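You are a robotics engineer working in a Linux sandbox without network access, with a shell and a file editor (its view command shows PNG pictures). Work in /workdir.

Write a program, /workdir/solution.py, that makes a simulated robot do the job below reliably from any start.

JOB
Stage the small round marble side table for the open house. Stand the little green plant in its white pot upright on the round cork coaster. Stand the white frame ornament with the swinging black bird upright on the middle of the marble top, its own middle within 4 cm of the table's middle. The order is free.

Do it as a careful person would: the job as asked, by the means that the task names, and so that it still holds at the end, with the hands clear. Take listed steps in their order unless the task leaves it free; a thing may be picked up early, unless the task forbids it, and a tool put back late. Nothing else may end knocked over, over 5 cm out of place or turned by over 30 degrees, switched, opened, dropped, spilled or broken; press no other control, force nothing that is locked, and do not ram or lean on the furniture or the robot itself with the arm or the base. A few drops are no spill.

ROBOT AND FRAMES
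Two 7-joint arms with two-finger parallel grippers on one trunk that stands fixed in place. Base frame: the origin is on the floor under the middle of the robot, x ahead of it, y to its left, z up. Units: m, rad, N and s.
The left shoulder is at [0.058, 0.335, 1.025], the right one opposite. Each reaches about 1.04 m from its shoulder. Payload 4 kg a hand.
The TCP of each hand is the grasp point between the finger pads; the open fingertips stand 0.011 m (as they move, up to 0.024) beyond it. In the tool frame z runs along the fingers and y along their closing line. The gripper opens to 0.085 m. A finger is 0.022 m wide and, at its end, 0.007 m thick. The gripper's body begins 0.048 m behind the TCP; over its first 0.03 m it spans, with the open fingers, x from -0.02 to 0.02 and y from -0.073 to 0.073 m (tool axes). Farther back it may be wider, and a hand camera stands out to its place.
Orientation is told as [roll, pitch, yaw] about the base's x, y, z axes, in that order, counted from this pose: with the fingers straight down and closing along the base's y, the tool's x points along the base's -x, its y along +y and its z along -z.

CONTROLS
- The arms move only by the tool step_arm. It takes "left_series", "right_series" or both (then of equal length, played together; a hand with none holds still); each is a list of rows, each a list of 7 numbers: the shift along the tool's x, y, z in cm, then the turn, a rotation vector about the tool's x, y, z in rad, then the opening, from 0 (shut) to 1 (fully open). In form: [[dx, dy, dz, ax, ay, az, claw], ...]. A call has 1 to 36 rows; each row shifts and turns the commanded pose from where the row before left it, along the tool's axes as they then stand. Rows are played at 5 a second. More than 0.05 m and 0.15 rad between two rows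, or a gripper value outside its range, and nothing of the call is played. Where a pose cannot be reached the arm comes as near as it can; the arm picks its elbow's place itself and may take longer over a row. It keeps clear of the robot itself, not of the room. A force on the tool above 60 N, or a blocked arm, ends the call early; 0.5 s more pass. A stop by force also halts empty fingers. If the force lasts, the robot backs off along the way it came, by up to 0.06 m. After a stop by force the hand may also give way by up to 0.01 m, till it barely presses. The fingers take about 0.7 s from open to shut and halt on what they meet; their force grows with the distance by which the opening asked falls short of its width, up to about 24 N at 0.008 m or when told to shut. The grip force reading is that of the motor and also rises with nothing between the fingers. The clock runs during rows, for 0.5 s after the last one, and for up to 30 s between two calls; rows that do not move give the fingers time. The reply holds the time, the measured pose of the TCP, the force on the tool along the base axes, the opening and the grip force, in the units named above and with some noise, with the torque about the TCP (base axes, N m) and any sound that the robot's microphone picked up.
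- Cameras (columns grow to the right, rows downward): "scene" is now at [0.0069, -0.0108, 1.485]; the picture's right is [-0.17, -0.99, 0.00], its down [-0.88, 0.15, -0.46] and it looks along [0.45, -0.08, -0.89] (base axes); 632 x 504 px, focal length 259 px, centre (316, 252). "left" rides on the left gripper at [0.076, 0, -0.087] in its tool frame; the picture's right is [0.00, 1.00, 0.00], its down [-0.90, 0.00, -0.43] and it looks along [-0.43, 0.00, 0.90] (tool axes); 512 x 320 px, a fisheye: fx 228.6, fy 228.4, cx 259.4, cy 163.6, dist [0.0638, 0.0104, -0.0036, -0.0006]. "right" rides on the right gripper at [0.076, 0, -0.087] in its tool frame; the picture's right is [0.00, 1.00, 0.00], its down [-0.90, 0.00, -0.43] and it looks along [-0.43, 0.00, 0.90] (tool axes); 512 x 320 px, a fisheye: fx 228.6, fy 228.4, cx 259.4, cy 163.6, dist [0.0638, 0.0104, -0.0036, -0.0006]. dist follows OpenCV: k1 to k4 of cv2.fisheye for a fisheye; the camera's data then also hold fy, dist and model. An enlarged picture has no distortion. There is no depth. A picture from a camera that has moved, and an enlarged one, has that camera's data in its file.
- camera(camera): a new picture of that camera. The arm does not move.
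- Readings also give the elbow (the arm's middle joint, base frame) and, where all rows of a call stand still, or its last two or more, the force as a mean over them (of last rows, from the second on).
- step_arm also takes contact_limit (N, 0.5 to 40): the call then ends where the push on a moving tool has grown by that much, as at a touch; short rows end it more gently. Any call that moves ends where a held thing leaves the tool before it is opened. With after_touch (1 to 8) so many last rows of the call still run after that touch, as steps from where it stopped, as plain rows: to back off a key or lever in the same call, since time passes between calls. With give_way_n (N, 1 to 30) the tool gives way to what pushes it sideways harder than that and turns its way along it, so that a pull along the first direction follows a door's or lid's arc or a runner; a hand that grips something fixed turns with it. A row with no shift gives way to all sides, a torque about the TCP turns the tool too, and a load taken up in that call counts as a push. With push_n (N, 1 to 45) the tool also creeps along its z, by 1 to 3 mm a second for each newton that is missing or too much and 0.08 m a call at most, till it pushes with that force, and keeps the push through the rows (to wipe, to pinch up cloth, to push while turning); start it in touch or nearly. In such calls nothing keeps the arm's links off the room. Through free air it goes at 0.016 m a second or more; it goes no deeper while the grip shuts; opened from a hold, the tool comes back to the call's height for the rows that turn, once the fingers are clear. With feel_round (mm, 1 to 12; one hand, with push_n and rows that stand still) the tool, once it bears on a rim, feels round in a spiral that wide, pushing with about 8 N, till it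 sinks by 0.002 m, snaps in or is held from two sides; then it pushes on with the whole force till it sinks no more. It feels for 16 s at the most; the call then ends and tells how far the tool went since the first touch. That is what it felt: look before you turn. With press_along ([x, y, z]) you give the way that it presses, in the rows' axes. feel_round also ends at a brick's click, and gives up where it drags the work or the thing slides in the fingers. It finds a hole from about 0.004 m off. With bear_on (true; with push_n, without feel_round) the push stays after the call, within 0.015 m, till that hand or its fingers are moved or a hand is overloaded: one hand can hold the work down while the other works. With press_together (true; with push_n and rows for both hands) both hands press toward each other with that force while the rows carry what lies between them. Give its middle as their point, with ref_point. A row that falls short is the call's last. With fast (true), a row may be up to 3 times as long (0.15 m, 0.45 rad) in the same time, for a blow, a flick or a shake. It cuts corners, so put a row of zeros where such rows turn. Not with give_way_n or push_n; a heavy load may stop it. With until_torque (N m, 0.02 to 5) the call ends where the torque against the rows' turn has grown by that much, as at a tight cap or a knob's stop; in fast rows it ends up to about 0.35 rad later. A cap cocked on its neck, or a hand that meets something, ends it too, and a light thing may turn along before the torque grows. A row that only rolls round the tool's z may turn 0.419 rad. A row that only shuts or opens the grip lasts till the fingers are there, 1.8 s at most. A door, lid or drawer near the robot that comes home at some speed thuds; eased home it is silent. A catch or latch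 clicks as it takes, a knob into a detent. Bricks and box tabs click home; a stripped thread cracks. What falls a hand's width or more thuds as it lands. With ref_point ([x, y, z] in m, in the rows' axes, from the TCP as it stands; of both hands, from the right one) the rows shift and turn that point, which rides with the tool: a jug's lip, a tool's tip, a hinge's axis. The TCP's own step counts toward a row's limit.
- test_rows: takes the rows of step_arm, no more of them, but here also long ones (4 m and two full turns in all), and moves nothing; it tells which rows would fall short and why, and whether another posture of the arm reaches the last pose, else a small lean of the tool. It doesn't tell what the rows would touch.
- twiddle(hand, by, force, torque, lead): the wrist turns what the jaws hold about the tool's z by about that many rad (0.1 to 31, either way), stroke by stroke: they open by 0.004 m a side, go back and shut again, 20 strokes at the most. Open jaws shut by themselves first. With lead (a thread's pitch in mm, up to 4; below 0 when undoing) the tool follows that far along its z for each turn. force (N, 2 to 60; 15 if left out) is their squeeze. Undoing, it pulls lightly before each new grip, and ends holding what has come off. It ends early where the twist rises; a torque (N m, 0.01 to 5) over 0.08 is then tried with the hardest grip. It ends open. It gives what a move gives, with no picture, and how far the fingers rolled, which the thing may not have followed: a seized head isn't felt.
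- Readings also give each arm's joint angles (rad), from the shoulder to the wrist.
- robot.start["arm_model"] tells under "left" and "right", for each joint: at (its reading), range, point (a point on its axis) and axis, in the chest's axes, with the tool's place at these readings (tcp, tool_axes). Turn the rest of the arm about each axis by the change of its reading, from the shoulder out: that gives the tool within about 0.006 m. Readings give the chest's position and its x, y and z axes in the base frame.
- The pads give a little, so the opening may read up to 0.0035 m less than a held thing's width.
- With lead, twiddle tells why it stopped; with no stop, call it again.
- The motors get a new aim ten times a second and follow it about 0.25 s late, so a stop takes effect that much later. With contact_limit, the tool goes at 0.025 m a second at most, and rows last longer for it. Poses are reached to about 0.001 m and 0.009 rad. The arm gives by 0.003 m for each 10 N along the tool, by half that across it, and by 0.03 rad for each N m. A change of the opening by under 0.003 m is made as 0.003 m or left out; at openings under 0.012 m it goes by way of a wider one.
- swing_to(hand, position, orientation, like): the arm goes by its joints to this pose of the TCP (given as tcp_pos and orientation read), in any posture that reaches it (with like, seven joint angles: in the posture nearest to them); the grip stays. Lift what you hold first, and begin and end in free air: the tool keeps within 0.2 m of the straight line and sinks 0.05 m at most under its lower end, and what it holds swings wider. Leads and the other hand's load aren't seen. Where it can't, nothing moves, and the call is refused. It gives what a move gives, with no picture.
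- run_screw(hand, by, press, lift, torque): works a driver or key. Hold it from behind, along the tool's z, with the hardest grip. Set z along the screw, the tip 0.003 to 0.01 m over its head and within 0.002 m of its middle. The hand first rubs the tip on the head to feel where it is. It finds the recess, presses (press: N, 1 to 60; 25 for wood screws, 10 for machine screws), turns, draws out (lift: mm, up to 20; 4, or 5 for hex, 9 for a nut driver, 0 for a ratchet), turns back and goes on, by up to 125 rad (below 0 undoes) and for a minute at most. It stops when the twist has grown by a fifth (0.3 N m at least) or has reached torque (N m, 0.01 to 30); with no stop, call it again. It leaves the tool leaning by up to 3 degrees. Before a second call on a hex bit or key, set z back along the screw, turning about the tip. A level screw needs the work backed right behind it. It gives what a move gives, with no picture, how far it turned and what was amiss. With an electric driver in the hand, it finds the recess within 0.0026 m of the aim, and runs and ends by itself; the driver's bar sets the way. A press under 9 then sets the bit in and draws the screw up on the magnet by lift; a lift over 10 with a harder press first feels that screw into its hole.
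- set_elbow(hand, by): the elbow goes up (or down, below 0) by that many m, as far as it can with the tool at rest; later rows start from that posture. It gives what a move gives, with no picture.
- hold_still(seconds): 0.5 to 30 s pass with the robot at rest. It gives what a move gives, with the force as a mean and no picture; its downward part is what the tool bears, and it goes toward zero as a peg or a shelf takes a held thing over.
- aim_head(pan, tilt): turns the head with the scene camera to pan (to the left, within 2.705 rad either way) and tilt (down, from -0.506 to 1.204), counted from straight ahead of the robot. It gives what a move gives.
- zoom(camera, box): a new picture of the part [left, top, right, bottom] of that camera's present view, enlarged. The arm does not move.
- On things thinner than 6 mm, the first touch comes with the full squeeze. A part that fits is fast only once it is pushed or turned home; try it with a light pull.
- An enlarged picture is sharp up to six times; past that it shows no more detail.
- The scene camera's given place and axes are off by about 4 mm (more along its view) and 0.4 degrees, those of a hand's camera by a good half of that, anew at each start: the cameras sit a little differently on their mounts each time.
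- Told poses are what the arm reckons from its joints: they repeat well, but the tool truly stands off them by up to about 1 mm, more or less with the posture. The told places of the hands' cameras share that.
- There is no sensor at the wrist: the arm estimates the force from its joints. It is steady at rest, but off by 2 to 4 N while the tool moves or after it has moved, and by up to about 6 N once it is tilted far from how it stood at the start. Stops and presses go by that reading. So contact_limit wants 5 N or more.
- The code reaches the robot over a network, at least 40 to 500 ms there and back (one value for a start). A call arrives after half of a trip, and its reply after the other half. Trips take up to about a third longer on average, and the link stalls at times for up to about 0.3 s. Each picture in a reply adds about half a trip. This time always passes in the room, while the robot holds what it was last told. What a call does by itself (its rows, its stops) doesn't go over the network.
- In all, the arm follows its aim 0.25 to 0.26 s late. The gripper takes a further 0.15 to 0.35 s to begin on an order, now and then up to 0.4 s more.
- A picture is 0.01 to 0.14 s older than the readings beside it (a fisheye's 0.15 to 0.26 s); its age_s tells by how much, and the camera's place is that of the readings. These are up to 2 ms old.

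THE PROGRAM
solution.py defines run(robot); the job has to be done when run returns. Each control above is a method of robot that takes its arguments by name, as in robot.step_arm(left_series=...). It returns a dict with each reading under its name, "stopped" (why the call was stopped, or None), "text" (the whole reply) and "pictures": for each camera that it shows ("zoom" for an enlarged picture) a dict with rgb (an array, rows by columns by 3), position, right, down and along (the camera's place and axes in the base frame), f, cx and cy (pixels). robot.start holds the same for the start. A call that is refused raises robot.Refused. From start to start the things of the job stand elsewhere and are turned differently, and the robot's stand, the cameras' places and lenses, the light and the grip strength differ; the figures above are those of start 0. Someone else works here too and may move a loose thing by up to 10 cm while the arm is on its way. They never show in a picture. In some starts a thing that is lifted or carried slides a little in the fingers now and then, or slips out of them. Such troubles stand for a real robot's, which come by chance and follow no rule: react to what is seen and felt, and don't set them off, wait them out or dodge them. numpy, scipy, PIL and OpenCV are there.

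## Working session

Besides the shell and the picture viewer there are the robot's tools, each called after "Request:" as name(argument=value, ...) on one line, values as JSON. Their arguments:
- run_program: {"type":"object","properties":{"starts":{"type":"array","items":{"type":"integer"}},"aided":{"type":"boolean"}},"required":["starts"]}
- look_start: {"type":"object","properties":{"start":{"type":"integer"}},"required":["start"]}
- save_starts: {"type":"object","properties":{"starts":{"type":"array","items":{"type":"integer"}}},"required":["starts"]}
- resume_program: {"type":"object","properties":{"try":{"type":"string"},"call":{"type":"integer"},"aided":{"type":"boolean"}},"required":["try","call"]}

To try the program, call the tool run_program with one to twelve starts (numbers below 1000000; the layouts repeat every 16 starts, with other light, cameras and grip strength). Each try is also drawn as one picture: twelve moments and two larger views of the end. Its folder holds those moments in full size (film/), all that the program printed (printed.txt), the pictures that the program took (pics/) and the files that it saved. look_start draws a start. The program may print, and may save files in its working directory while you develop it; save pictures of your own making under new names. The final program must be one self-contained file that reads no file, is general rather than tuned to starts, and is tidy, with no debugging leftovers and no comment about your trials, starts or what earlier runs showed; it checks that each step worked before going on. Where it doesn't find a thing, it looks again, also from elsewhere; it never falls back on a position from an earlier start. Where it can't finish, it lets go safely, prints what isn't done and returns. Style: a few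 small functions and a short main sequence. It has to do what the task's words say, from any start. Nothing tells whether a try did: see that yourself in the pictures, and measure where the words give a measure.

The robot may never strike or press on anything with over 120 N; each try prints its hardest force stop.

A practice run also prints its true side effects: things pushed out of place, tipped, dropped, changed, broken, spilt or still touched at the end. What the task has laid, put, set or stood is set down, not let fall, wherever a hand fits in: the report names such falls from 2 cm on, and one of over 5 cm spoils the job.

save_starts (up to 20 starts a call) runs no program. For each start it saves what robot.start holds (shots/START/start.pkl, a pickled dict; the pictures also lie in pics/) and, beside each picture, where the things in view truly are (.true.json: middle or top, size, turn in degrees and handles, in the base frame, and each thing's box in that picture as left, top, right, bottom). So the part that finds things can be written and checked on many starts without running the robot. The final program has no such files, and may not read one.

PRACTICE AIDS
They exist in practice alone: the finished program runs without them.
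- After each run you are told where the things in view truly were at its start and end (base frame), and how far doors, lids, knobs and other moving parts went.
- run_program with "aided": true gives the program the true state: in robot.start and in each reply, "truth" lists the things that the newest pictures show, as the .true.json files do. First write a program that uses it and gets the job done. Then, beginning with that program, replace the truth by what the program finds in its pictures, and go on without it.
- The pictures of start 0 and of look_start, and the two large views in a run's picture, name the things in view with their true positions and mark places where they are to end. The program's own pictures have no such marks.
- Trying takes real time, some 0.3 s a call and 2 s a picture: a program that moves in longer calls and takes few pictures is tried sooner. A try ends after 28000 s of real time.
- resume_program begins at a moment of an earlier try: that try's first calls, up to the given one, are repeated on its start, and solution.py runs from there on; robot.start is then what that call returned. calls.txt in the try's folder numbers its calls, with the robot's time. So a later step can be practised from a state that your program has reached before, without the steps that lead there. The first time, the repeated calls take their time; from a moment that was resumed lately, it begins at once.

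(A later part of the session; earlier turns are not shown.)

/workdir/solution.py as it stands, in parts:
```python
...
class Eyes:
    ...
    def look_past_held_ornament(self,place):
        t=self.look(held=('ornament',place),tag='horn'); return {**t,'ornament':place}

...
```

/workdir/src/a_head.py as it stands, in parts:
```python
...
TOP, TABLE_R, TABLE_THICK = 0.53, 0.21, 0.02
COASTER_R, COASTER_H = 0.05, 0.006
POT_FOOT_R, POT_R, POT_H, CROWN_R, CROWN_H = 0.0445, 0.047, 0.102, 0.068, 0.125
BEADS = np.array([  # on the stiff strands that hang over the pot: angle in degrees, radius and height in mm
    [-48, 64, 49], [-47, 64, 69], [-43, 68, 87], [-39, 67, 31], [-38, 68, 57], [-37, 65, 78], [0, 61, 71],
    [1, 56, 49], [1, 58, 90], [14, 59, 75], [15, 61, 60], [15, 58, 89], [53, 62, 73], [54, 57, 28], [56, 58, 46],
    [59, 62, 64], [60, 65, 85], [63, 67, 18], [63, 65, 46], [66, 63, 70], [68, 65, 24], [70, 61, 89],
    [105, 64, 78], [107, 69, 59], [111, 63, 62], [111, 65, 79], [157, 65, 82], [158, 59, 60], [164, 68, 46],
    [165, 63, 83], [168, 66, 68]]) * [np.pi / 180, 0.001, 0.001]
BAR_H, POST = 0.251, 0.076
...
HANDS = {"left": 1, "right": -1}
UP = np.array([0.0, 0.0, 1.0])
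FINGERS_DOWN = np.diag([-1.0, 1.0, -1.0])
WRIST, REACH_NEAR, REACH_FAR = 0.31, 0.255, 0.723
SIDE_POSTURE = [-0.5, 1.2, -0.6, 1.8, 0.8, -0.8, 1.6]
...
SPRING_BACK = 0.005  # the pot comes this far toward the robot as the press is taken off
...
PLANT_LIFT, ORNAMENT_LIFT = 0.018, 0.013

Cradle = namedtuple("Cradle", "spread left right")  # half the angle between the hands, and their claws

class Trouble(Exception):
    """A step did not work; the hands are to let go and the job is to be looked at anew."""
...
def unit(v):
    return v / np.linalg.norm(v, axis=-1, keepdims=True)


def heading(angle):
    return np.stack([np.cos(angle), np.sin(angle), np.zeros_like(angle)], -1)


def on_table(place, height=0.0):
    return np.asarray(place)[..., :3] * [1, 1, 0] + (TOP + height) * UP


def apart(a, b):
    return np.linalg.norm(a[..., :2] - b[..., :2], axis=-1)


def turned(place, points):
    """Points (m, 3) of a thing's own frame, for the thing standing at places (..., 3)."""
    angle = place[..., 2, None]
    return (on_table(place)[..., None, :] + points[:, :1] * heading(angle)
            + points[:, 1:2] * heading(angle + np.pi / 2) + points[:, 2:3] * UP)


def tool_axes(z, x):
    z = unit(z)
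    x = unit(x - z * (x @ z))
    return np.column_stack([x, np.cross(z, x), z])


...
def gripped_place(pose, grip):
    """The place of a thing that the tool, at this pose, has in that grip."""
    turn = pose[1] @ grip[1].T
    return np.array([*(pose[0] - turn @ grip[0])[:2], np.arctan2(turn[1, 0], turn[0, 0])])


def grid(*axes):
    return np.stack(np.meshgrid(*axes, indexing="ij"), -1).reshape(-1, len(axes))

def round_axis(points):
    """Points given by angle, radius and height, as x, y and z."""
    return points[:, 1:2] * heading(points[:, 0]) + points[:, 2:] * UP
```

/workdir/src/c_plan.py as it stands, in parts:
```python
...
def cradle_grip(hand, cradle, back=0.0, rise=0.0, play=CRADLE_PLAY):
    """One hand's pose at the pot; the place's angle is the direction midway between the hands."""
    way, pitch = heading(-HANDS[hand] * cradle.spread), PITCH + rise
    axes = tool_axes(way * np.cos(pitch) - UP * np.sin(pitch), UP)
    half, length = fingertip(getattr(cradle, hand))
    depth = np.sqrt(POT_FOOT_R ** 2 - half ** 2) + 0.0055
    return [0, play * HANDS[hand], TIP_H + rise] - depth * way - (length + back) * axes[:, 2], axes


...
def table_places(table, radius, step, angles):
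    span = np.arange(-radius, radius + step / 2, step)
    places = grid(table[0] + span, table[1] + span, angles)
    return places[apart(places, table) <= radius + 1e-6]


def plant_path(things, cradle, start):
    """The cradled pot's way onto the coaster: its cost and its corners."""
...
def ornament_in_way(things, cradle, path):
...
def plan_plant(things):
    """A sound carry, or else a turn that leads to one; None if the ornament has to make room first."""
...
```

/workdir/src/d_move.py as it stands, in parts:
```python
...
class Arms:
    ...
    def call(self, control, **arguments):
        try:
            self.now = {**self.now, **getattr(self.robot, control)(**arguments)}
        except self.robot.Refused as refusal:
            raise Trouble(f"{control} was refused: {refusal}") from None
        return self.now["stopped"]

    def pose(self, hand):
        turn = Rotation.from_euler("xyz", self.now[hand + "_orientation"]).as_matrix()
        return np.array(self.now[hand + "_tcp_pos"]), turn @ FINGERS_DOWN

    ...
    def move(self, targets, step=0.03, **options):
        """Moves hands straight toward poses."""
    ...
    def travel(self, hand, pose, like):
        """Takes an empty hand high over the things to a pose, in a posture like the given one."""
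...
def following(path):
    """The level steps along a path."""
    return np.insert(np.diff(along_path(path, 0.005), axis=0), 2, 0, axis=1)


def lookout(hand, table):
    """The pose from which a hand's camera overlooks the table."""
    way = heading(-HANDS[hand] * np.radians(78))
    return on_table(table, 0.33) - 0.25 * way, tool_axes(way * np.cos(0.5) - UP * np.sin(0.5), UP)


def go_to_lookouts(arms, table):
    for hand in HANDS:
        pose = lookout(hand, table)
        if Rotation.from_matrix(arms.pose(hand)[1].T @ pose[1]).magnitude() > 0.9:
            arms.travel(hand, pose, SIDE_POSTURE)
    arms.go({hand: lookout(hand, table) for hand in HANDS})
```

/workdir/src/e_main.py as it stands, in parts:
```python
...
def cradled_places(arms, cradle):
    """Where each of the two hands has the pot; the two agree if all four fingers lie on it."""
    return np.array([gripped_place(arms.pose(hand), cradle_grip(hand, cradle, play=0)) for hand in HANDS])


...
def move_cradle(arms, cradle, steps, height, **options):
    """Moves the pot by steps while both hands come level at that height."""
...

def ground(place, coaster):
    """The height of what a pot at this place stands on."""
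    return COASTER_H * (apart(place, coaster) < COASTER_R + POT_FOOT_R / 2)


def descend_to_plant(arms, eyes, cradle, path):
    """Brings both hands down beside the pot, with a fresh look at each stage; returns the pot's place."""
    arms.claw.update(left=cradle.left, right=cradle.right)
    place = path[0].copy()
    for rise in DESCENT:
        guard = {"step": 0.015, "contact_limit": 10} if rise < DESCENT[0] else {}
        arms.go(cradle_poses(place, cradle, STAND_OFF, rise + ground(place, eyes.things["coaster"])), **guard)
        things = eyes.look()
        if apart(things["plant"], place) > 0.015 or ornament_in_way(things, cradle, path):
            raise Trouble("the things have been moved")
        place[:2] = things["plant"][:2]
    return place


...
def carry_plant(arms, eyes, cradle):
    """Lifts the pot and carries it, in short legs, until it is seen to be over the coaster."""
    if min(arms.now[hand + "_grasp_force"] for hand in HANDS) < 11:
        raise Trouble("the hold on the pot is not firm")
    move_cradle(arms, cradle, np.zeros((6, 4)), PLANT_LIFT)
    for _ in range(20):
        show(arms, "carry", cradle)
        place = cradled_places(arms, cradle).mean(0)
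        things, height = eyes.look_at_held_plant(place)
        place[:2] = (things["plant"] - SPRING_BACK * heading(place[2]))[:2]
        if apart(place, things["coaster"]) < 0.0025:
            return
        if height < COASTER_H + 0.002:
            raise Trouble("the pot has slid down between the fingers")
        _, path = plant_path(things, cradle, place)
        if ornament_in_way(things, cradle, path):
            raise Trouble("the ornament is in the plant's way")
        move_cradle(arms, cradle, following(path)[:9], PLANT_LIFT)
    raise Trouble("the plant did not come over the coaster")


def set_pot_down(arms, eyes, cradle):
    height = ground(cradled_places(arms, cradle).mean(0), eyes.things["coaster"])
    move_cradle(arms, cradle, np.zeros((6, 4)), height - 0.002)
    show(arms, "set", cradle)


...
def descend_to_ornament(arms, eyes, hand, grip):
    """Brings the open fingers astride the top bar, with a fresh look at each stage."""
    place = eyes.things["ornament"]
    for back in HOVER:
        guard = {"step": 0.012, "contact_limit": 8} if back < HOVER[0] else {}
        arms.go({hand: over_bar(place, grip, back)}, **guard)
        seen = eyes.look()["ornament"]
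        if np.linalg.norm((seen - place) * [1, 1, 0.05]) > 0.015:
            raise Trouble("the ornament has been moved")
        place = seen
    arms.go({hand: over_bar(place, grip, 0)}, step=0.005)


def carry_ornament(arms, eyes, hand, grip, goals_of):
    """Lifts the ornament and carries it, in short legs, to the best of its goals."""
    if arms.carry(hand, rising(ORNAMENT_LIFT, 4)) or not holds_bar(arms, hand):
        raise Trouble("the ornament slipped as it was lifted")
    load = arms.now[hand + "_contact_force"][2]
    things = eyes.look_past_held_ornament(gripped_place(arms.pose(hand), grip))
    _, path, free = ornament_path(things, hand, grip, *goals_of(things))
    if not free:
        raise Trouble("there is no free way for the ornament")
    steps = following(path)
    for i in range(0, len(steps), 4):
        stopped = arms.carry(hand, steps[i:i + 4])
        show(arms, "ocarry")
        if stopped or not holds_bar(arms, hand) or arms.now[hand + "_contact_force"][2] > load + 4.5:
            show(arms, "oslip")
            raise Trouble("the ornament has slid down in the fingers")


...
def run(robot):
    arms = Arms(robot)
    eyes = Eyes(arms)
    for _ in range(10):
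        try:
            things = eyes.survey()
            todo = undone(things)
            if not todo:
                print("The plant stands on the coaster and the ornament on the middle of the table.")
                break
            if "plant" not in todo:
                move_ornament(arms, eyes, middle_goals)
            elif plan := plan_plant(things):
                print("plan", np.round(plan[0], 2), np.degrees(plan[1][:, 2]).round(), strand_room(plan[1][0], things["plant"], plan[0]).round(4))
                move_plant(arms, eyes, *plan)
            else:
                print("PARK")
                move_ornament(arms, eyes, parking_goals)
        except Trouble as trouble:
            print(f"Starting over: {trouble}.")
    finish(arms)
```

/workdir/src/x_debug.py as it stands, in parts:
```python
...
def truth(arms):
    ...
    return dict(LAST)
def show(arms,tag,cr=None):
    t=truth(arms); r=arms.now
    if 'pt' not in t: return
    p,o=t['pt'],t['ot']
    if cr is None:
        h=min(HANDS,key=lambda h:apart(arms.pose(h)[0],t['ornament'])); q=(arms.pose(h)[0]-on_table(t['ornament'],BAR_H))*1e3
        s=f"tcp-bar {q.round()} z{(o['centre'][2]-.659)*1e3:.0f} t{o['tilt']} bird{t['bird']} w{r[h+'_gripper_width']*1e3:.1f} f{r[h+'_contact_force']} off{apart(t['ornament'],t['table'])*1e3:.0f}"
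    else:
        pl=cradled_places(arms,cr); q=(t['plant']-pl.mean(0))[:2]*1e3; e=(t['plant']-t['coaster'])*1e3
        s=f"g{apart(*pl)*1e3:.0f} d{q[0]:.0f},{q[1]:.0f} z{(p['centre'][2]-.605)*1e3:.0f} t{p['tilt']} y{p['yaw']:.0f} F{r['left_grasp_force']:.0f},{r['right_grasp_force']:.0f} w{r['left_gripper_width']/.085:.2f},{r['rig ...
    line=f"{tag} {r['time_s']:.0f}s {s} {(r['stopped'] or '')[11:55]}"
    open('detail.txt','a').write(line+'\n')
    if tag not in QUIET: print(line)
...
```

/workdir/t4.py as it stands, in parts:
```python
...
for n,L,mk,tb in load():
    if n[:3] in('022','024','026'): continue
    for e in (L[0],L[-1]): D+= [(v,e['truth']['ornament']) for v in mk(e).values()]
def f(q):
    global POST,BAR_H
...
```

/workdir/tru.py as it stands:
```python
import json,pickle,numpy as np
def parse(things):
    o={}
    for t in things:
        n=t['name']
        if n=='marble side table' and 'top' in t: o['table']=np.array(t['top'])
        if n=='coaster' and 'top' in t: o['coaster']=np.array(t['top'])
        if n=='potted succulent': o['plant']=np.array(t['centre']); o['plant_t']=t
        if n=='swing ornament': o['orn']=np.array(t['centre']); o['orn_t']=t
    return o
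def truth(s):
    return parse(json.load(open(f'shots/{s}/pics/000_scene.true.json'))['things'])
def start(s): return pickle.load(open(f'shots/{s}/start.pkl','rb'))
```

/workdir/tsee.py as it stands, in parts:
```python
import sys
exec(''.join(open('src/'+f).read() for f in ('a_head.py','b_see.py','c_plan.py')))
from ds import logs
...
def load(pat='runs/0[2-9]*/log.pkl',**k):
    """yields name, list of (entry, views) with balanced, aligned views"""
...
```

```bash
cd /workdir/src; cat > b_see.py <<'EOF'
# ---------------------------------------------------------------- seeing

class View:
    """A picture and its camera, with maps of what is light and what has the colour of leaves or of cork."""

    def __init__(self, picture, white=0.0, error=0.0):
        self.lens, self.eye = picture, np.array(picture["position"]) - error
        self.axes = np.array([picture[axis] for axis in ("right", "down", "along")])
        colour = np.log(cv2.GaussianBlur(picture["rgb"].astype(np.float32), (0, 0), 0.7) + 6) - white
        self.colours = red, green, self.light = np.moveaxis(colour, -1, 0)
        redness, yellowness = red - green, green - self.light
        self.leaf = np.clip(np.minimum(-redness / 0.08, yellowness / 0.2), 0, 1)
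        self.cork = np.exp(-((redness - 0.22) / 0.14) ** 2 - ((yellowness - 0.33) / 0.16) ** 2)

    def pixels(self, points):
        x, y, z = np.moveaxis((points - self.eye) @ self.axes.T, -1, 0)
        lens = self.lens
        if lens.get("model") == "fisheye":
            angle = np.arctan2(np.hypot(x, y), z)
            scale = angle * np.polyval([*lens["dist"][::-1], 1], angle ** 2) / np.hypot(x, y)
        else:
            scale = 1 / np.maximum(z, 0.001)
        return lens["cx"] + lens["f"] * scale * x, lens["cy"] + lens.get("fy", lens["f"]) * scale * y

    def at(self, image, points):
        """An image's values at these points of the room; not a number outside the picture."""
        return map_coordinates(image, self.pixels(points)[::-1], order=1, cval=np.nan)

    def box(self, centre, radius):
        """The part of the picture that shows a ball."""
        size = np.array(self.light.shape[::-1])
        half = size * min(self.lens["f"] * radius / np.linalg.norm(centre - self.eye) / size[1], 0.5)
        middle = np.clip(self.pixels(centre), half, size - half)
        return [int(edge) for edge in (*(middle - half), *(middle + half))]


def evidence(contrasts):
    return np.nan_to_num(np.clip(contrasts, -0.5, 1)).mean(-1)


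def outline_fit(view, image, places, radius, low, high):
    """How well an upright cylinder at these places stands out in an image."""
    outward = heading(np.linspace(0, 2 * np.pi, 36, endpoint=False))
    rim = on_table(places)[:, None] + radius * outward
    rim += UP * np.where(((view.eye - rim) * outward).sum(-1, keepdims=True) > 0, low, high)
    side = unit(np.cross(np.cross(UP, outward), view.eye - rim))
    return np.mean([evidence(view.at(image, rim - width * side) - view.at(image, rim + width * side))
                    for width in (0.003, 0.009)], axis=0)


def ridge(view, image, points, way, width):
    """By how much an image is higher at points than to either side of a line through them."""
    side = width * unit(np.cross(way, view.eye - points))
    return view.at(image, points) - np.array([view.at(image, points + side), view.at(image, points - side)])


def table_fit(view, places):
    return outline_fit(view, view.light, places, TABLE_R, -TABLE_THICK, 0)


def coaster_fit(view, places):
    return outline_fit(view, view.cork, places, COASTER_R, 0, COASTER_H)


def crown_fit(view, places):
    far_enough = np.linalg.norm(view.eye - on_table(places, CROWN[1]), axis=-1) > 0.18
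    return outline_fit(view, view.leaf, places, *CROWN) * far_enough


def strand_fit(view, places):
    """How well the beads on the plant's strands show; here a place has the pot's height as a fourth number."""
    beads = turned(places, round_axis(BEADS)) + places[:, 3:, None] * UP
    outward = heading(places[:, 2:3] + BEADS[:, 0])
    in_sight = (unit((view.eye - beads) * [1, 1, 0]) * outward).sum(-1) > -0.2
    spots = [ridge(view, view.leaf, beads, way, 0.008) for way in (UP, np.cross(UP, outward))]
    return 4 * evidence(np.mean(spots, axis=(0, 1)) * in_sight)


def ornament_fit(view, places):
    """How well the light rods of the upright frame and the dark bird show."""
    posts = turned(places, grid([-POST, POST], [0], np.linspace(0.03, BAR_H - 0.02, 7)))
    bar = turned(places, grid(np.linspace(-0.06, 0.06, 7), [0], [BAR_H]))
    rods = [ridge(view, view.light, points, way, width).min(0) / 0.3
            for points, way in ((posts, UP), (bar, heading(places[:, 2:]))) for width in (0.008, 0.013)]
    bird = -ridge(view, view.light, turned(places, grid([0], [0], [0.1, 0.11, 0.12])), UP, 0.03).max(0)
    return 0.8 * evidence(np.concatenate(rods, axis=1)) + 0.2 * evidence(bird)


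def best_fit(fit, views, places, steps):
    """The best of these places, improved in ever smaller steps, and its summed fit in the views."""
    for scale in (1, 1, 0.5, 0.25, 0):
        fits = sum(fit(view, places) for view in views)
        best = places[fits.argmax()]
        places = best + scale * grid(*[np.unique([-step, 0, step]) for step in steps])
    return best, fits.max()


def fit_strands(views, place, turns, heights):
    """The plant's place and height near a rough place."""
    shifts = np.linspace(-0.006, 0.006, 5)
    places = np.append(place, 0) + grid(shifts, shifts, np.radians(turns), heights)
    return best_fit(strand_fit, views, places, (0.002, 0.002, 0.03, 0.002 * (len(heights) > 1)))[0]


class Eyes:
    """Keeps track of where the things are, with the head's camera and those of both hands."""

    def __init__(self, arms):
        self.arms, self.things, self.views = arms, {}, {}
        self.head, self.white, self.error = None, {}, {}

    def view(self, camera, box=None):
        if box:
            self.arms.call("zoom", camera=camera, box=box)
        else:
            self.arms.call("camera", camera=camera)
        picture = self.arms.now["pictures"]["zoom" if box else camera]
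        return View(picture, self.white.get(camera, 0.0), self.error.get(camera, 0.0))

    def take_views(self, table):
        self.views = {"scene": self.view("scene", self.head.box(on_table(table, 0.08), 0.31)),
                      **{hand: self.view(hand) for hand in HANDS}}
        return list(self.views.values())

    def search_table(self):
        places = grid(np.arange(0.3, 1.0, 0.01), np.arange(-0.5, 0.5, 0.01), [0])
        for pan, tilt in HEAD_SEARCH:
            self.arms.call("aim_head", pan=pan, tilt=tilt)
            table, fit = best_fit(table_fit, [self.view("scene")], places, FLAT_STEPS)
            if fit > 0.35:
                return table
            go_to_lookouts(self.arms, np.array([0.5, 0, 0]), *LOOKOUTS[-1])
        raise Trouble("the table is not to be seen")

    def find_table(self):
        """Measures the table with the hands' cameras; the marble then sets the head camera and the colours right."""
        rough = self.search_table()
        go_to_lookouts(self.arms, rough, *LOOKOUTS[0])
        self.arms.call("aim_head", pan=float(np.arctan2(rough[1], rough[0])), tilt=float(np.arctan2(0.9, rough[0])))
        self.head = self.view("scene")
        scene, *hands = self.take_views(rough)
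        places = table_places(rough, 0.05, 0.006, [0])
        table, fit = best_fit(table_fit, hands, places, FLAT_STEPS)
        if fit < 0.6:
            raise Trouble("the table is not to be seen from the hands")
        marble = on_table(table_places(table, 0.18, 0.01, [0]))
        self.white = {camera: np.nanmedian([view.at(colour, marble) for colour in view.colours], axis=1)
                      for camera, view in self.views.items()}
        self.error = {"scene": best_fit(table_fit, [scene], places, FLAT_STEPS)[0] - table}
        self.things["table"] = table

    def follow(self, name, fit, views, places, steps):
        """Takes a thing's new place where it is seen well, or clearly better than at its old one."""
        place, found = best_fit(fit, views, places, steps)
        if found > SEEN_WELL or name in self.things and found > 0.35 + sum(
                fit(view, self.things[name][None])[0] for view in views):
            self.things[name] = place
        return found > SEEN_WELL

    def look(self, held=None):
        """Takes a new look at the things that are not held; returns the names of those that were seen well."""
        things, seen = self.things, set()
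        views = self.take_views(things["table"])
        spots = table_places(things["table"], 0.19, 0.008, [0])
        if self.follow("coaster", coaster_fit, views, spots, FLAT_STEPS):
            seen.add("coaster")
        if held != "ornament":
            turns = things.get("ornament", spots[0])[2] + np.radians(np.arange(-90, 90, 6))
            places = table_places(things["table"], 0.176, 0.008, turns)
            if self.follow("ornament", ornament_fit, views, places, (0.004, 0.004, 0.05)):
                seen.add("ornament")
        if held != "plant":
            crown, found = best_fit(crown_fit, views, spots, FLAT_STEPS)
            if found > 0.4:
                self.place_plant(views, crown)
            if found > SEEN_WELL:
                seen.add("plant")
        return seen

    def place_plant(self, views, rough):
        height = ground(rough, self.things["coaster"]) if "coaster" in self.things else 0
        self.things["plant"] = fit_strands(views, rough, np.arange(-180, 180, 3), [height])[:3]

    def survey(self):
        """Looks at all things from above, and from elsewhere if one of them is not found."""
        if "table" not in self.things:
            self.find_table()
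        things = self.things
        for lookout_ in LOOKOUTS:
            go_to_lookouts(self.arms, things["table"], *lookout_)
            missing = {"plant", "coaster", "ornament"} - self.look()
            if missing == {"coaster"} and "coaster" in things and apart(things["plant"], things["coaster"]) < 0.08:
                missing = None
            if not missing:
                return things
        raise Trouble(f"the {' and the '.join(sorted(missing))} cannot be seen standing on the table")

    def study_plant(self):
        """Tells the plant's turn from enlarged pictures of its strands."""
        plant = self.things["plant"]
        wide = {**self.views, "scene": self.head}
        self.place_plant([self.view(camera, view.box(on_table(plant, 0.07), 0.1)) for camera, view in wide.items()],
                         plant)

    def pot_height(self, plant):
        """How high the newest pictures show the held pot, which is known to be near that place."""
        return fit_strands(self.views.values(), plant, np.arange(-9, 10, 3), np.arange(-0.004, 0.03, 0.004))[3]

EOF
python - <<'EOF'
s=open('a_head.py').read()
s=s.replace("POT_FOOT_R, POT_R, POT_H, CROWN_R, CROWN_H = 0.0445, 0.047, 0.102, 0.068, 0.125","POT_R, CROWN = 0.0445, (0.065, 0.123, 0.137)  # the crown's outline as a cylinder: radius, bottom and top")
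s=s.replace('''Cradle = namedtuple''','''# The looks.
HEAD_SEARCH = ((0.0, 1.0), (0.0, 0.8), (0.6, 0.9), (-0.6, 0.9))
LOOKOUTS = ((np.radians(78), 0.33), (np.radians(64), 0.39))  # half the angle between the hands, and their height
FLAT_STEPS, SEEN_WELL = (0.004, 0.004, 0), 1.05

Cradle = namedtuple''')
s=s.replace('''def turned(place, points):''','''def ground(place, coaster):
    """The height of what a pot at this place stands on."""
    return COASTER_H * (apart(place, coaster) < COASTER_R + POT_R / 2)


def turned(place, points):''')
open('a_head.py','w').write(s)
s=open('c_plan.py').read()
s=s.replace("depth = np.sqrt(POT_FOOT_R ** 2 - half ** 2) + 0.0055","depth = np.sqrt(max(POT_R ** 2 - half ** 2, 0)) + 0.0055")
open('c_plan.py','w').write(s)
s=open('d_move.py').read()
a=s.index('def lookout')
s=s[:a]+'''def go_to_lookouts(arms, table, spread, height):
    """Brings the hands to where their cameras overlook the table from both sides."""
    poses = {}
    for hand, side in HANDS.items():
        way = heading(-side * spread)
        axes = tool_axes(way * np.cos(0.5) - UP * np.sin(0.5), UP)
        poses[hand] = on_table(table, height) - 0.25 * way, axes
        if Rotation.from_matrix(arms.pose(hand)[1].T @ axes).magnitude() > 0.9:
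            arms.travel(hand, poses[hand], SIDE_POSTURE)
    arms.move(poses)


'''
open('d_move.py','w').write(s)

s=open('e_main.py').read()
a=s.index('def ground'); b=s.index('def descend_to_plant')
s=s[:a]+s[b:]
s=s.replace('''    """Where each of the two hands has the pot; the two agree if all four fingers lie on it."""
    return np.array([gripped_place(arms.pose(hand), cradle_grip(hand, cradle, play=0)) for hand in HANDS])''','''    """Where each of the two hands has the pot; the two agree if all four fingers lie on it."""
    sprung = Cradle(cradle.spread, *(arms.now[hand + "_gripper_width"] / JAWS - 0.035 for hand in HANDS))
    return np.array([gripped_place(arms.pose(hand), cradle_grip(hand, sprung, play=0)) for hand in HANDS])''')
s=s.replace('''    place = path[0].copy()
''','''    things, place, plant = eyes.things, path[0].copy(), eyes.things["plant"]
''')
s=s.replace('''ground(place, eyes.things["coaster"])), **guard)
        things = eyes.look()
        if apart(things["plant"], place) > 0.015 or ornament_in_way(things, cradle, path):''','''ground(place, things["coaster"])), **guard)
        eyes.look()
        if has_moved(plant, things["plant"]) or ornament_in_way(things, cradle, path):''')
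s=s.replace('''def descend_to_plant''','''def has_moved(old, new):
    return apart(old, new) > 0.015 or np.cos(new[2] - old[2]) < np.cos(0.15)


def descend_to_plant''')
a=s.index("    move_cradle(arms, cradle, np.zeros((6, 4)), PLANT_LIFT)"); b=s.index("def set_pot_down")
s=s[:a]+'''    things, place = eyes.things, cradled_places(arms, cradle).mean(0)
    twist = [0, 0, things["plant"][2] - place[2]]
    eyes.look(held="plant")
    table_top = eyes.pot_height(place + twist) - ground(place, things["coaster"])
    move_cradle(arms, cradle, np.zeros((6, 4)), PLANT_LIFT)
    for _ in range(20):
        eyes.look(held="plant")
        place = cradled_places(arms, cradle).mean(0)
        height = eyes.pot_height(place + twist) - table_top
        show(arms, "carry", cradle, f"h{height*1e3:.0f} top{table_top*1e3:.0f}")
        place -= SPRING_BACK * heading(place[2])
        if apart(place, things["coaster"]) < 0.0025:
            return
        if height < COASTER_H + 0.002:
            raise Trouble("the pot has slid down between the fingers")
        _, path = plant_path(things, cradle, place)
        if ornament_in_way(things, cradle, path):
            raise Trouble("the ornament is in the plant's way")
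        move_cradle(arms, cradle, following(path)[:9], PLANT_LIFT)
    raise Trouble("the plant did not come over the coaster")


'''+s[b:]
s=s.replace('''        seen = eyes.look()["ornament"]
        if np.linalg.norm((seen - place) * [1, 1, 0.05]) > 0.015:
            raise Trouble("the ornament has been moved")
        place = seen
''','''        eyes.look()
        if has_moved(place, eyes.things["ornament"]):
            raise Trouble("the ornament has been moved")
        place = eyes.things["ornament"]
''')
s=s.replace('''    things = eyes.look_past_held_ornament(gripped_place(arms.pose(hand), grip))
''','''    eyes.look(held="ornament")
    things = {**eyes.things, "ornament": gripped_place(arms.pose(hand), grip)}
''')
s=s.replace('''            elif plan := plan_plant(things):''','''                continue
            eyes.study_plant()
            if plan := plan_plant(things):''')
open('e_main.py','w').write(s)
s=open('a_head.py').read()
s=s.replace('WRIST, REACH_NEAR, REACH_FAR = 0.31,','JAWS, WRIST, REACH_NEAR, REACH_FAR = 0.085, 0.31,')
open('a_head.py','w').write(s)

s=open('x_debug.py').read()
s=s.replace("def show(arms,tag,cr=None):","def show(arms,tag,cr=None,extra=''):").replace("""{s} {(r['stopped']""","""{s} {extra} {(r['stopped']""")
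s+='''
def _spy():
    view0=Eyes.view; NEW=[]
    def view(self,camera,box=None):
        v=view0(self,camera,box); truth(self.arms); NEW.append((camera,v.lens)); return v
    Eyes.view=view
    def wrap(name):
        f0=getattr(Eyes,name)
        def f(self,*a,**k):
            NEW.clear()
            try: r=f0(self,*a,**k)
            finally:
                arms=self.arms; t=truth(arms)
                LOG.append(dict(tag=name,held=k.get('held'),views=dict(NEW),truth=t,things=dict(self.things),poses={h:arms.pose(h) for h in HANDS},claw=dict(arms.claw),time=arms.now['time_s']))
            s=f"{name} {len(LOG)-1} {arms.now['time_s']:.0f}s {''.join(sorted(x[0] for x in r)) if isinstance(r,set) else ''}"
            for n,m in (('table',0),('coaster',0),('plant',360),('ornament',180)):
                if n in self.things and n!=k.get('held') and (n!='table' or name=='find_table'):
                    d=self.things[n]-t.get(n,0); s+=f" {n[0]}({d[0]*1e3:.0f},{d[1]*1e3:.0f}"+(f",{(np.degrees(d[2])+m/2)%m-m/2:.0f})" if m else ')')
            open('detail.txt','a').write(s+'\\n')
            return r
        setattr(Eyes,name,f)
    for n in ('look','find_table','study_plant'): wrap(n)
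_spy()
'''
open('x_debug.py','w').write(s)
EOF
cat > ../build.sh <<'EOF'
cd /workdir/src; cat a_head.py c_plan.py d_move.py b_see.py e_main.py x_debug.py > ../solution.py; python -m py_compile ../solution.py && echo built
EOF
sh ../build.sh; cd ..; cat > t6.py <<'EOF'
exec(''.join(open('src/'+f).read() for f in ('a_head.py','c_plan.py','b_see.py')))
import tru,glob
places = grid(np.arange(0.3, 1.0, 0.01), np.arange(-0.5, 0.5, 0.01), [0])
for s in sorted(int(f[6:]) for f in glob.glob('shots/*')):
    v=View(tru.start(s)['pictures']['scene']); t=tru.truth(s).get('table')
    if t is None: continue
    S=table_fit(v,places); p,f=best_fit(table_fit,[v],places,FLAT_STEPS)
    print(s,((p-t)[:2]*1e3).round(),'%.2f fp %.2f;'%(f,S[apart(places,t)>.05].max()),end=' ')
EOF
python t6.py
```

```text
built
0 [-14.   1.] 0.83 fp 0.18; 1 [-1.  0.] 0.81 fp 0.20; 2 [-4.  0.] 0.87 fp 0.20; 3 [ 2. -2.] 0.76 fp 0.23; 4 [0. 9.] 0.75 fp 0.20; 5 [0. 7.] 0.59 fp 0.24; 6 [-1. -4.] 0.68 fp 0.23; 7 [-1.  0.] 0.79 fp 0.21; 8 [  2. -11.] 0.87 fp 0.19; 9 [-4.  2.] 0.86 fp 0.19; 10 [ 0. 11.] 0.80 fp 0.19; 11 [-4.  3.] 0.86 fp 0.20; 12 [0. 8.] 0.82 fp 0.16; 13 [-11.   6.] 0.84 fp 0.18; 14 [-7.  0.] 0.75 fp 0.20; 15 [-12.   1.] 0.82 fp 0.18; 16 [-3. -1.] 0.77 fp 0.17; 17 [ 1. -4.] 0.82 fp 0.19; 18 [-7.  5.] 0.73 fp 0.20; 19 [-4.  9.] 0.82 fp 0.20; 20 [ 9. 11.] 0.61 fp 0.21; 21 [-6.  5.] 0.69 fp 0.19; 22 [-10.   1.] 0.75 fp 0.19; 23 [ 4. 10.] 0.77 fp 0.22; 24 [ 7. -7.] 0.88 fp 0.19; 25 [2. 7.] 0.83 fp 0.18; 26 [0. 0.] 0.86 fp 0.20; 27 [ 0. 14.] 0.82 fp 0.19; 28 [0. 0.] 0.81 fp 0.18; 29 [5. 2.] 0.78 fp 0.18; 30 [ 8. -4.] 0.78 fp 0.20; 31 [-1.  8.] 0.74 fp 0.22; 35 [2. 7.] 0.77 fp 0.23; 51 [0. 5.] 0.80 fp 0.26; 67 [10.  1.] 0.83 fp 0.29; 83 [-6.  7.] 0.73 fp 0.24; 
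```

```bash
cd /workdir; sed -i 's/if fit > 0.35:/if fit > 0.42:/' src/b_see.py; sed -n '/^def run/,$p' src/e_main.py; sh build.sh
```

```text
def run(robot):
    arms = Arms(robot)
    eyes = Eyes(arms)
    for _ in range(10):
        try:
            things = eyes.survey()
            todo = undone(things)
            if not todo:
                print("The plant stands on the coaster and the ornament on the middle of the table.")
                break
            if "plant" not in todo:
                move_ornament(arms, eyes, middle_goals)
                continue
            eyes.study_plant()
            if plan := plan_plant(things):
                print("plan", np.round(plan[0], 2), np.degrees(plan[1][:, 2]).round(), strand_room(plan[1][0], things["plant"], plan[0]).round(4))
                move_plant(arms, eyes, *plan)
            else:
                print("PARK")
                move_ornament(arms, eyes, parking_goals)
        except Trouble as trouble:
            print(f"Starting over: {trouble}.")
    finish(arms)
built
```

Request:
run_program(starts=[3,7,20], aided=true)

```text
start 3: the program ran to its end; ended at 562 s after 345 calls; force stops 0; side effects: none; picture: runs/029_start3/film.png
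truly, at the start (base frame, m): potted succulent middle [0.718, 0.231, 0.605], turned 155.0 degrees; coaster top [0.659, 0.061, 0.536], turned -45.0 degrees; swing ornament middle [0.878, 0.138, 0.659], turned 36.0 degrees; marble side table top [0.754, 0.172, 0.53], turned -45.0 degrees; bird swing middle [0.879, 0.137, 0.634], turned to -1.9 degrees (shut -70.0, open 70.0); coaster middle [0.659, 0.061, 0.533], turned -45.0 degrees; marble side table middle [0.754, 0.172, 0.265], turned -45.0 degrees
truly, at the end (base frame, m): potted succulent middle [0.656, 0.056, 0.611], turned 119.0 degrees; swing ornament middle [0.763, 0.17, 0.659], turned 1.0 degrees; marble side table top [0.754, 0.172, 0.53], turned -45.0 degrees; bird swing middle [0.763, 0.17, 0.634], turned to -1.6 degrees (shut -70.0, open 70.0); coaster middle [0.658, 0.061, 0.533], turned -45.0 degrees; marble side table middle [0.754, 0.172, 0.265], turned -45.0 degrees
truly, parts that move: bird swing turns from -70 (shut) to 70 (open) degrees: -1.9 at the start, -1.9 to -1 on the way, -1.6 at the end
plan [1.15 0.8  0.8 ] [-12.  -8. -12.] 0.0068
pressed 70s g8 d5,-3 z1 t2 y157 F8,9 w0.85,0.86 f17,20 e71,173  
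set 72s g7 d4,-1 z0 t0 y156 F9,9 w0.85,0.85 f18,18 e71,176  
backed 79s g90 d28,-5 z0 t0 y152 F0,0 w1.00,1.00 f1,2 e65,173  
Starting over: the hold on the pot is not firm.
plan [1.15 0.8  0.8 ] [-12.  -8. -12.] 0.0043
backed 127s g115 d25,1 z0 t0 y148 F0,0 w0.80,0.80 f2,3 e73,177  
Starting over: the left hand did not reach its place (stopped in row 8 (right hand): the force on the tool changed by as much as was asked; the commanded pose now lies on the row's line, as far along as the tool got).
plan [1.15 0.8  0.8 ] [-12.  -8. -12.] 0.002
pressed 175s g12 d8,-3 z2 t3 y133 F10,22 w0.86,0.82 f17,22 e86,178  
set 177s g12 d9,0 z1 t2 y134 F11,22 w0.86,0.82 f17,17 e88,182  
backed 184s g93 d23,-3 z0 t0 y143 F0,0 w0.80,0.90 f1,3 e83,174  
Starting over: the fingers do not lie on the pot.
plan [1.15 0.8  0.5 ] [ 6. -9.] 0.0061
pressed 236s g4 d-1,-1 z1 t1 y142 F22,5 w0.86,0.53 f19,21 e91,177  
STOP 239s g2 d-1,-1 z1 t1 y129 F14,1 w0.81,0.50 f2,5 e84,179  row 6 (right hand): the held thing left the 
STOP 241s g2 d-1,-0 z0 t0 y129 F5,1 w0.84,0.50 f2,3 e85,181  row 5 (left hand): the held thing left the t
backed 244s g87 d15,-0 z0 t0 y129 F0,0 w0.80,0.50 f1,1 e85,182  
Starting over: the hands lost their hold on the pot.
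plan [1.26 0.8  0.7 ] [-2.  4. -5.] 0.0055
Starting over: the things have been moved.
plan [1.26 0.8  0.7 ] [-2.  4. -5.] 0.0055
Starting over: the things have been moved.
plan [1.26 0.8  0.7 ] [-2.  4. -5.] 0.0059
Starting over: the things have been moved.
plan [1.26 0.8  0.7 ] [-2.  4. -5.] 0.0055
Starting over: the things have been moved.
plan [1.26 0.8  0.7 ] [-2.  4. -5.] 0.0059
pressed 446s g3 d-1,-0 z1 t1 y130 F21,21 w0.86,0.74 f17,21 e93,184  
set 490s g3 d-1,1 z6 t0 y128 F22,21 w0.86,0.73 f19,21 e7,-1  
backed 497s g97 d14,-0 z6 t0 y119 F0,0 w0.91,0.80 f2,2 e1,-1  
END plant 1 ornament 9

start 7: the program ran to its end; ended at 149 s after 132 calls; force stops 0; side effects: none; picture: runs/029_start7/film.png
truly, at the start (base frame, m): potted succulent middle [0.597, 0.111, 0.605], turned -16.0 degrees; coaster top [0.523, -0.072, 0.536], turned -17.0 degrees; swing ornament middle [0.728, -0.014, 0.659], turned -127.0 degrees; marble side table top [0.605, 0.043, 0.53], turned -45.0 degrees; coaster middle [0.523, -0.072, 0.533], turned -17.0 degrees; bird swing middle [0.727, -0.014, 0.634], turned to -1.9 degrees (shut -70.0, open 70.0)
truly, at the end (base frame, m): potted succulent middle [0.597, 0.111, 0.605], turned -16.0 degrees; coaster top [0.523, -0.072, 0.536], turned -17.0 degrees; swing ornament middle [0.728, -0.014, 0.659], turned -127.0 degrees; marble side table top [0.605, 0.043, 0.53], turned -45.0 degrees; bird swing middle [0.727, -0.014, 0.634], turned to -1.9 degrees (shut -70.0, open 70.0); coaster middle [0.523, -0.072, 0.533], turned -17.0 degrees; marble side table middle [0.605, 0.043, 0.265], turned -45.0 degrees
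truly, parts that move: bird swing turns from -70 (shut) to 70 (open) degrees: -1.9 at the start, -1.9 to -1.9 on the way, -1.9 at the end
plan [1.15 0.75 0.8 ] [16.  6. -5.] 0.0092
Starting over: the things have been moved.
plan [1.26 0.7  0.8 ] [ -6.  -9. -12.] 0.0069
Starting over: the things have been moved.
plan [1.26 0.7  0.8 ] [ -6.  -9. -12.] 0.0066
Starting over: the things have been moved.
plan [1.26 0.7  0.8 ] [ -6.  -9. -12.] 0.0066
Starting over: the things have been moved.
plan [1.15 0.75 0.8 ] [14.  5. -4.] 0.0084
Starting over: the things have been moved.
plan [1.26 0.7  0.75] [ -6.  -9. -12.] 0.0072
Starting over: the things have been moved.
plan [1.26 0.7  0.8 ] [-12. -12. -12.] 0.0069
Starting over: the things have been moved.
plan [1.26 0.7  0.8 ] [ -6.  -9. -12.] 0.0066
Starting over: the things have been moved.
plan [1.26 0.7  0.8 ] [ -6.  -9. -12.] 0.0069
Starting over: the things have been moved.
plan [1.26 0.7  0.75] [ -6.  -9. -12.] 0.0068
Starting over: the things have been moved.
END plant 193 ornament 136

start 20: the program ran to its end; ended at 355 s after 248 calls; force stops 0; side effects: none; picture: runs/029_start20/film.png
truly, at the start (base frame, m): potted succulent middle [0.737, 0.05, 0.605], turned 48.0 degrees; coaster top [0.636, -0.075, 0.536], turned -32.0 degrees; swing ornament middle [0.805, -0.081, 0.659], turned -143.0 degrees; marble side table top [0.681, -0.033, 0.53], turned -45.0 degrees; bird swing middle [0.804, -0.081, 0.634], turned to -1.9 degrees (shut -70.0, open 70.0); coaster middle [0.636, -0.075, 0.533], turned -32.0 degrees
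truly, at the end (base frame, m): potted succulent middle [0.737, 0.05, 0.605], turned 48.0 degrees; coaster top [0.636, -0.075, 0.536], turned -32.0 degrees; swing ornament middle [0.805, -0.081, 0.659], turned -143.0 degrees; marble side table top [0.681, -0.033, 0.53], turned -45.0 degrees; bird swing middle [0.804, -0.081, 0.634], turned to -1.9 degrees (shut -70.0, open 70.0); coaster middle [0.636, -0.075, 0.533], turned -32.0 degrees; marble side table middle [0.681, -0.033, 0.265], turned -45.0 degrees
truly, parts that move: bird swing turns from -70 (shut) to 70 (open) degrees: -1.9 at the start, -1.9 to -1.9 on the way, -1.9 at the end
plan [1.15 0.75 0.8 ] [-14.  -8. -14.] 0.0098
Starting over: the things have been moved.
plan [1.15 0.75 0.8 ] [-14.  -8. -14.] 0.0098
Starting over: the things have been moved.
plan [1.15 0.75 0.8 ] [-14.  -8. -14.] 0.0098
Starting over: the things have been moved.
plan [1.15 0.75 0.8 ] [-14.  -8. -14.] 0.01
Starting over: the things have been moved.
plan [1.15 0.75 0.8 ] [-14.  -8. -14.] 0.0098
Starting over: the things have been moved.
plan [1.15 0.75 0.8 ] [-14.  -8. -14.] 0.0098
Starting over: the things have been moved.
plan [1.15 0.75 0.8 ] [-14.  -8. -14.] 0.0098
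Starting over: the things have been moved.
plan [1.15 0.75 0.8 ] [-14.  -8. -14.] 0.01
Starting over: the things have been moved.
plan [1.15 0.75 0.8 ] [-14.  -8. -14.] 0.0098
Starting over: the things have been moved.
plan [1.15 0.75 0.8 ] [-14.  -8. -14.] 0.0098
Starting over: the things have been moved.
END plant 163 ornament 133
```

```bash
cd /workdir/runs; for s in 7 20; do echo == $s; head -n 16 029_start$s/detail.txt | cut -c1-120; done; echo == 3;  cut -c1-120 029_start3/detail.txt | sed -n '1,12p;58,120p' | grep -v "^part\|^wider"
```

```text
== 7
find_table 0 15s  t(-2,1)
look 1 16s cop c(-1,0) p(0,-10,-10) o(-5,0,-0)
study_plant 2 16s  c(-1,0) p(-4,-4,97) o(-5,0,-0)
look 3 23s cop c(0,1) p(3,-3,125) o(-1,0,1)
look 4 30s cop c(-1,0) p(3,-4,-1) o(-5,1,-0)
study_plant 5 30s  c(-1,0) p(-0,-1,-1) o(-5,1,-0)
look 6 36s cop c(0,0) p(3,-8,86) o(-4,0,1)
look 7 42s cop c(-1,0) p(3,-4,-0) o(-4,1,-0)
study_plant 8 42s  c(-1,0) p(0,-1,-1) o(-4,1,-0)
look 9 49s cop c(0,0) p(3,-8,85) o(-3,1,0)
look 10 55s cop c(-1,0) p(0,-8,-11) o(-4,1,-0)
study_plant 11 55s  c(-1,0) p(0,-1,-1) o(-4,1,-0)
look 12 62s cop c(0,0) p(5,0,57) o(-4,-1,2)
look 13 69s cop c(-1,0) p(1,-10,-10) o(-4,1,-0)
study_plant 14 69s  c(-1,0) p(-5,-4,95) o(-4,1,-0)
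look 15 76s cop c(0,0) p(3,-4,139) o(-3,2,2)
== 20
find_table 0 14s  t(-2,-2)
look 1 15s cop c(0,-3) p(-0,-2,0) o(-2,-2,-0)
study_plant 2 15s  c(0,-3) p(-1,-1,2) o(-2,-2,-0)
look 3 23s cop c(0,-3) p(-0,-2,-0) o(-5,-2,0)
look 4 30s cop c(0,-3) p(-0,-2,0) o(-2,-2,-1)
look 5 36s cop c(0,-3) p(-1,-2,0) o(-3,-1,-1)
look 6 42s c c(1,-3) p(4,-24,81) o(-3,-1,-1)
look 7 50s cop c(0,-3) p(-1,-1,0) o(-2,-2,-0)
study_plant 8 50s  c(0,-3) p(-1,-1,2) o(-2,-2,-0)
look 9 57s cop c(1,-3) p(-0,-2,0) o(-5,-2,0)
look 10 64s cop c(0,-3) p(-0,-2,0) o(-2,-1,-1)
look 11 70s cop c(1,-3) p(-0,-1,0) o(-3,-1,-1)
look 12 77s c c(0,-2) p(4,-23,82) o(-3,-1,-1)
look 13 84s cop c(1,-3) p(-0,-1,0) o(-2,-2,-1)
study_plant 14 84s  c(1,-3) p(-1,-1,2) o(-2,-2,-1)
look 15 91s cop c(1,-3) p(-0,-2,0) o(-4,-3,0)
== 3
find_table 0 25s  t(3,-1)
look 1 27s cop c(3,0) p(1,-1,-1) o(-3,-1,-1)
study_plant 2 27s  c(3,0) p(1,-1,-1) o(-3,-1,-1)
look 3 35s cop c(3,0) p(1,-1,-0) o(-6,-2,1)
look 4 42s cop c(4,0) p(1,-1,-1) o(-1,-2,-1)
look 5 48s cop c(4,0) p(0,-2,-2) o(-3,-1,0)
look 6 56s o c(4,0) p(-0,-1,-1) o(1,-4,0)
look 7 62s  c(4,0) p(0,-1,-1) o(1,-4,0)
pressed 70s g8 d5,-3 z1 t2 y157 F8,9 w0.85,0.86 f17,20 e71,173  
set 72s g7 d4,-1 z0 t0 y156 F9,9 w0.85,0.85 f18,18 e71,176  
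look 39 308s cop c(3,-1) p(1,-2,0) o(-2,-1,-0)
look 40 315s co c(4,-1) p(13,25,-20) o(2,-4,-0)
look 41 324s cop c(3,-1) p(2,-2,-0) o(0,-4,1)
study_plant 42 324s  c(3,-1) p(0,-2,0) o(0,-4,1)
look 43 332s cop c(3,0) p(2,-1,-0) o(-2,0,-0)
look 44 340s cop c(3,-1) p(2,-1,-0) o(-2,-2,2)
look 45 347s cop c(4,0) p(1,-2,0) o(-2,-1,0)
look 46 354s co c(3,-1) p(15,23,23) o(2,-4,0)
look 47 364s cop c(4,-1) p(2,-2,0) o(0,-4,0)
study_plant 48 364s  c(4,-1) p(1,-2,-0) o(0,-4,0)
look 49 372s cop c(3,0) p(2,-1,-1) o(-3,0,0)
look 50 380s cop c(3,-1) p(2,-1,-0) o(-2,-2,2)
look 51 386s cop c(3,-1) p(1,-2,0) o(-2,-1,0)
look 52 393s co c(3,-1) p(13,24,-20) o(-1,-4,0)
look 53 401s cop c(4,-1) p(2,-2,-0) o(-3,-1,-1)
study_plant 54 401s  c(4,-1) p(1,-2,0) o(-3,-1,-1)
look 55 410s cop c(3,0) p(2,-1,-1) o(-2,0,0)
look 56 418s cop c(3,-1) p(2,-1,-0) o(-2,-2,2)
look 57 424s cop c(4,0) p(1,-2,0) o(-1,-1,1)
look 58 431s co c(3,-1) p(-2,6,8) o(2,-4,1)
look 59 437s  c(3,-1) p(1,-2,0) o(2,-4,1)
pressed 446s g3 d-1,-0 z1 t1 y130 F21,21 w0.86,0.74 f17,21 e93,184  
look 60 446s  c(3,-1) o(2,-4,1)
look 61 452s  c(3,-1) o(2,-4,1)
carry 452s g3 d-1,-1 z16 t2 y130 F22,21 w0.86,0.74 f16,17 e93,183 h17 top-0 
look 62 457s  c(3,-1) o(2,-4,1)
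carry 457s g3 d-1,-0 z19 t1 y133 F22,21 w0.86,0.74 f19,17 e62,154 h18 top-0 
look 63 463s  c(3,-1) o(-5,32,-28)
carry 463s g3 d-1,0 z19 t1 y132 F22,21 w0.86,0.74 f18,17 e47,114 h18 top-0 
look 64 469s  c(3,-1) o(-5,32,-28)
carry 469s g3 d-1,1 z17 t1 y135 F22,21 w0.86,0.74 f21,19 e18,83 h22 top-0 
look 65 475s  c(3,-1) o(-5,32,-28)
carry 475s g3 d-1,1 z18 t2 y131 F22,20 w0.86,0.73 f20,19 e11,42 h23 top-0 
look 66 481s  c(3,-1) o(-5,32,-28)
carry 481s g4 d-1,1 z18 t1 y128 F22,21 w0.86,0.73 f22,20 e7,4 h19 top-0 
look 67 485s  c(3,-1) o(-5,32,-28)
carry 485s g3 d-1,1 z18 t1 y128 F22,20 w0.86,0.73 f22,20 e6,0 h20 top-0 
set 490s g3 d-1,1 z6 t0 y128 F22,21 w0.86,0.73 f19,21 e7,-1  
backed 497s g97 d14,-0 z6 t0 y119 F0,0 w0.91,0.80 f2,2 e1,-1  
look 68 502s op c(4,-1) p(2,-1,-1) o(0,-4,1)
look 69 518s op c(4,-1) p(2,-1,-1) o(-2,-4,-0)
look 70 525s op c(4,-1) p(1,-1,-1) o(-4,-5,1)
look 71 531s o c(4,-1) p(2,-1,-1) o(-4,-5,1)
look 72 541s p c(4,-1) p(1,-1,-1)
ocarry 544s tcp-bar [-4. -3. 13.] z13 t0 bird-1.4 w10.1 f[0.5, -0.9, -3.9] off113  
ocarry 547s tcp-bar [-4. -2. 11.] z12 t0 bird-1.5 w10.1 f[-1.2, -1.4, -4.9] off96  
ocarry 548s tcp-bar [-5. -1. 12.] z12 t0 bird-1.0 w10.1 f[-1.0, 0.8, -4.7] off80  
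ocarry 550s tcp-bar [-6. -1. 11.] z12 t0 bird-1.4 w10.1 f[0.4, -2.0, -6.3] off64  
ocarry 551s tcp-bar [-5. -2. 12.] z12 t0 bird-1.6 w10.1 f[-0.5, -1.2, -4.2] off47  
ocarry 553s tcp-bar [-5.  0. 11.] z12 t0 bird-1.2 w10.1 f[0.9, -0.8, -4.3] off30  
ocarry 554s tcp-bar [-5.  0. 11.] z12 t0 bird-1.6 w10.1 f[1.1, -0.7, -4.6] off13  
ocarry 555s tcp-bar [-5.  0. 12.] z13 t1 bird-1.7 w10.1 f[2.2, -0.4, -4.2] off9  
oset 557s tcp-bar [-6.  0. -0.] z0 t0 bird-1.7 w10.1 f[-0.4, -1.8, -2.4] off9  
```

```bash
cd /workdir; cat > ov.py <<'EOF'
import sys,pickle
exec(''.join(open('src/'+f).read() for f in ('a_head.py','c_plan.py','b_see.py')))
def calib(L):
    e=L[0]; V={k:View(p) for k,p in e['views'].items()}; tb=e['things']['table']
    marble=on_table(table_places(tb,.18,.01,[0]))
    white={k:np.nanmedian([v.at(c,marble) for c in v.colours],axis=1) for k,v in V.items()}
    error={'scene':best_fit(table_fit,[V['scene']],table_places(tb,.05,.006,[0]),FLAT_STEPS)[0]-tb}
    return lambda e:{k:View(p,white[k],error.get(k,0)) for k,p in e['views'].items()}
if __name__=='__main__':
    rows=[]
    for arg in sys.argv[1:]:
        run,i,*mode=arg.split(':'); L=pickle.load(open(f'runs/{run}/log.pkl','rb')); e=L[int(i)]; V=calib(L)(e); ims=[]
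        for k,v in V.items():
            im=v.lens['rgb'].copy() if not mode else np.dstack([(getattr(v,mode[0])*255).astype(np.uint8)]*3); s=400/im.shape[0]; im=cv2.resize(im,None,fx=s,fy=s)
            def dots(P,c):
                for u,w in zip(*v.pixels(P)):
                    if abs(u)<2000 and abs(w)<2000: cv2.circle(im,(int((u+.5)*s),int((w+.5)*s)),1,c,-1)
            if mode: dots(turned(e['truth']['plant'],round_axis(BEADS)),(255,0,0))
            for src,c in (('truth',(255,0,0)),('things',(0,255,255))):
                if 'ornament' in e[src]: dots(turned(e[src]['ornament'],grid([-POST,POST],[0],np.linspace(.03,BAR_H,7))),c)
            ims.append(im)
        rows.append(np.hstack(ims))
    w=max(r.shape[1] for r in rows)
    cv2.imwrite('m.png',np.vstack([np.pad(r,((0,0),(0,w-r.shape[1]),(0,0))) for r in rows])[...,::-1])
EOF
python ov.py 029_start7:2 029_start7:2:leaf 029_start7:6 029_start3:63
```

```text
(no output)
```

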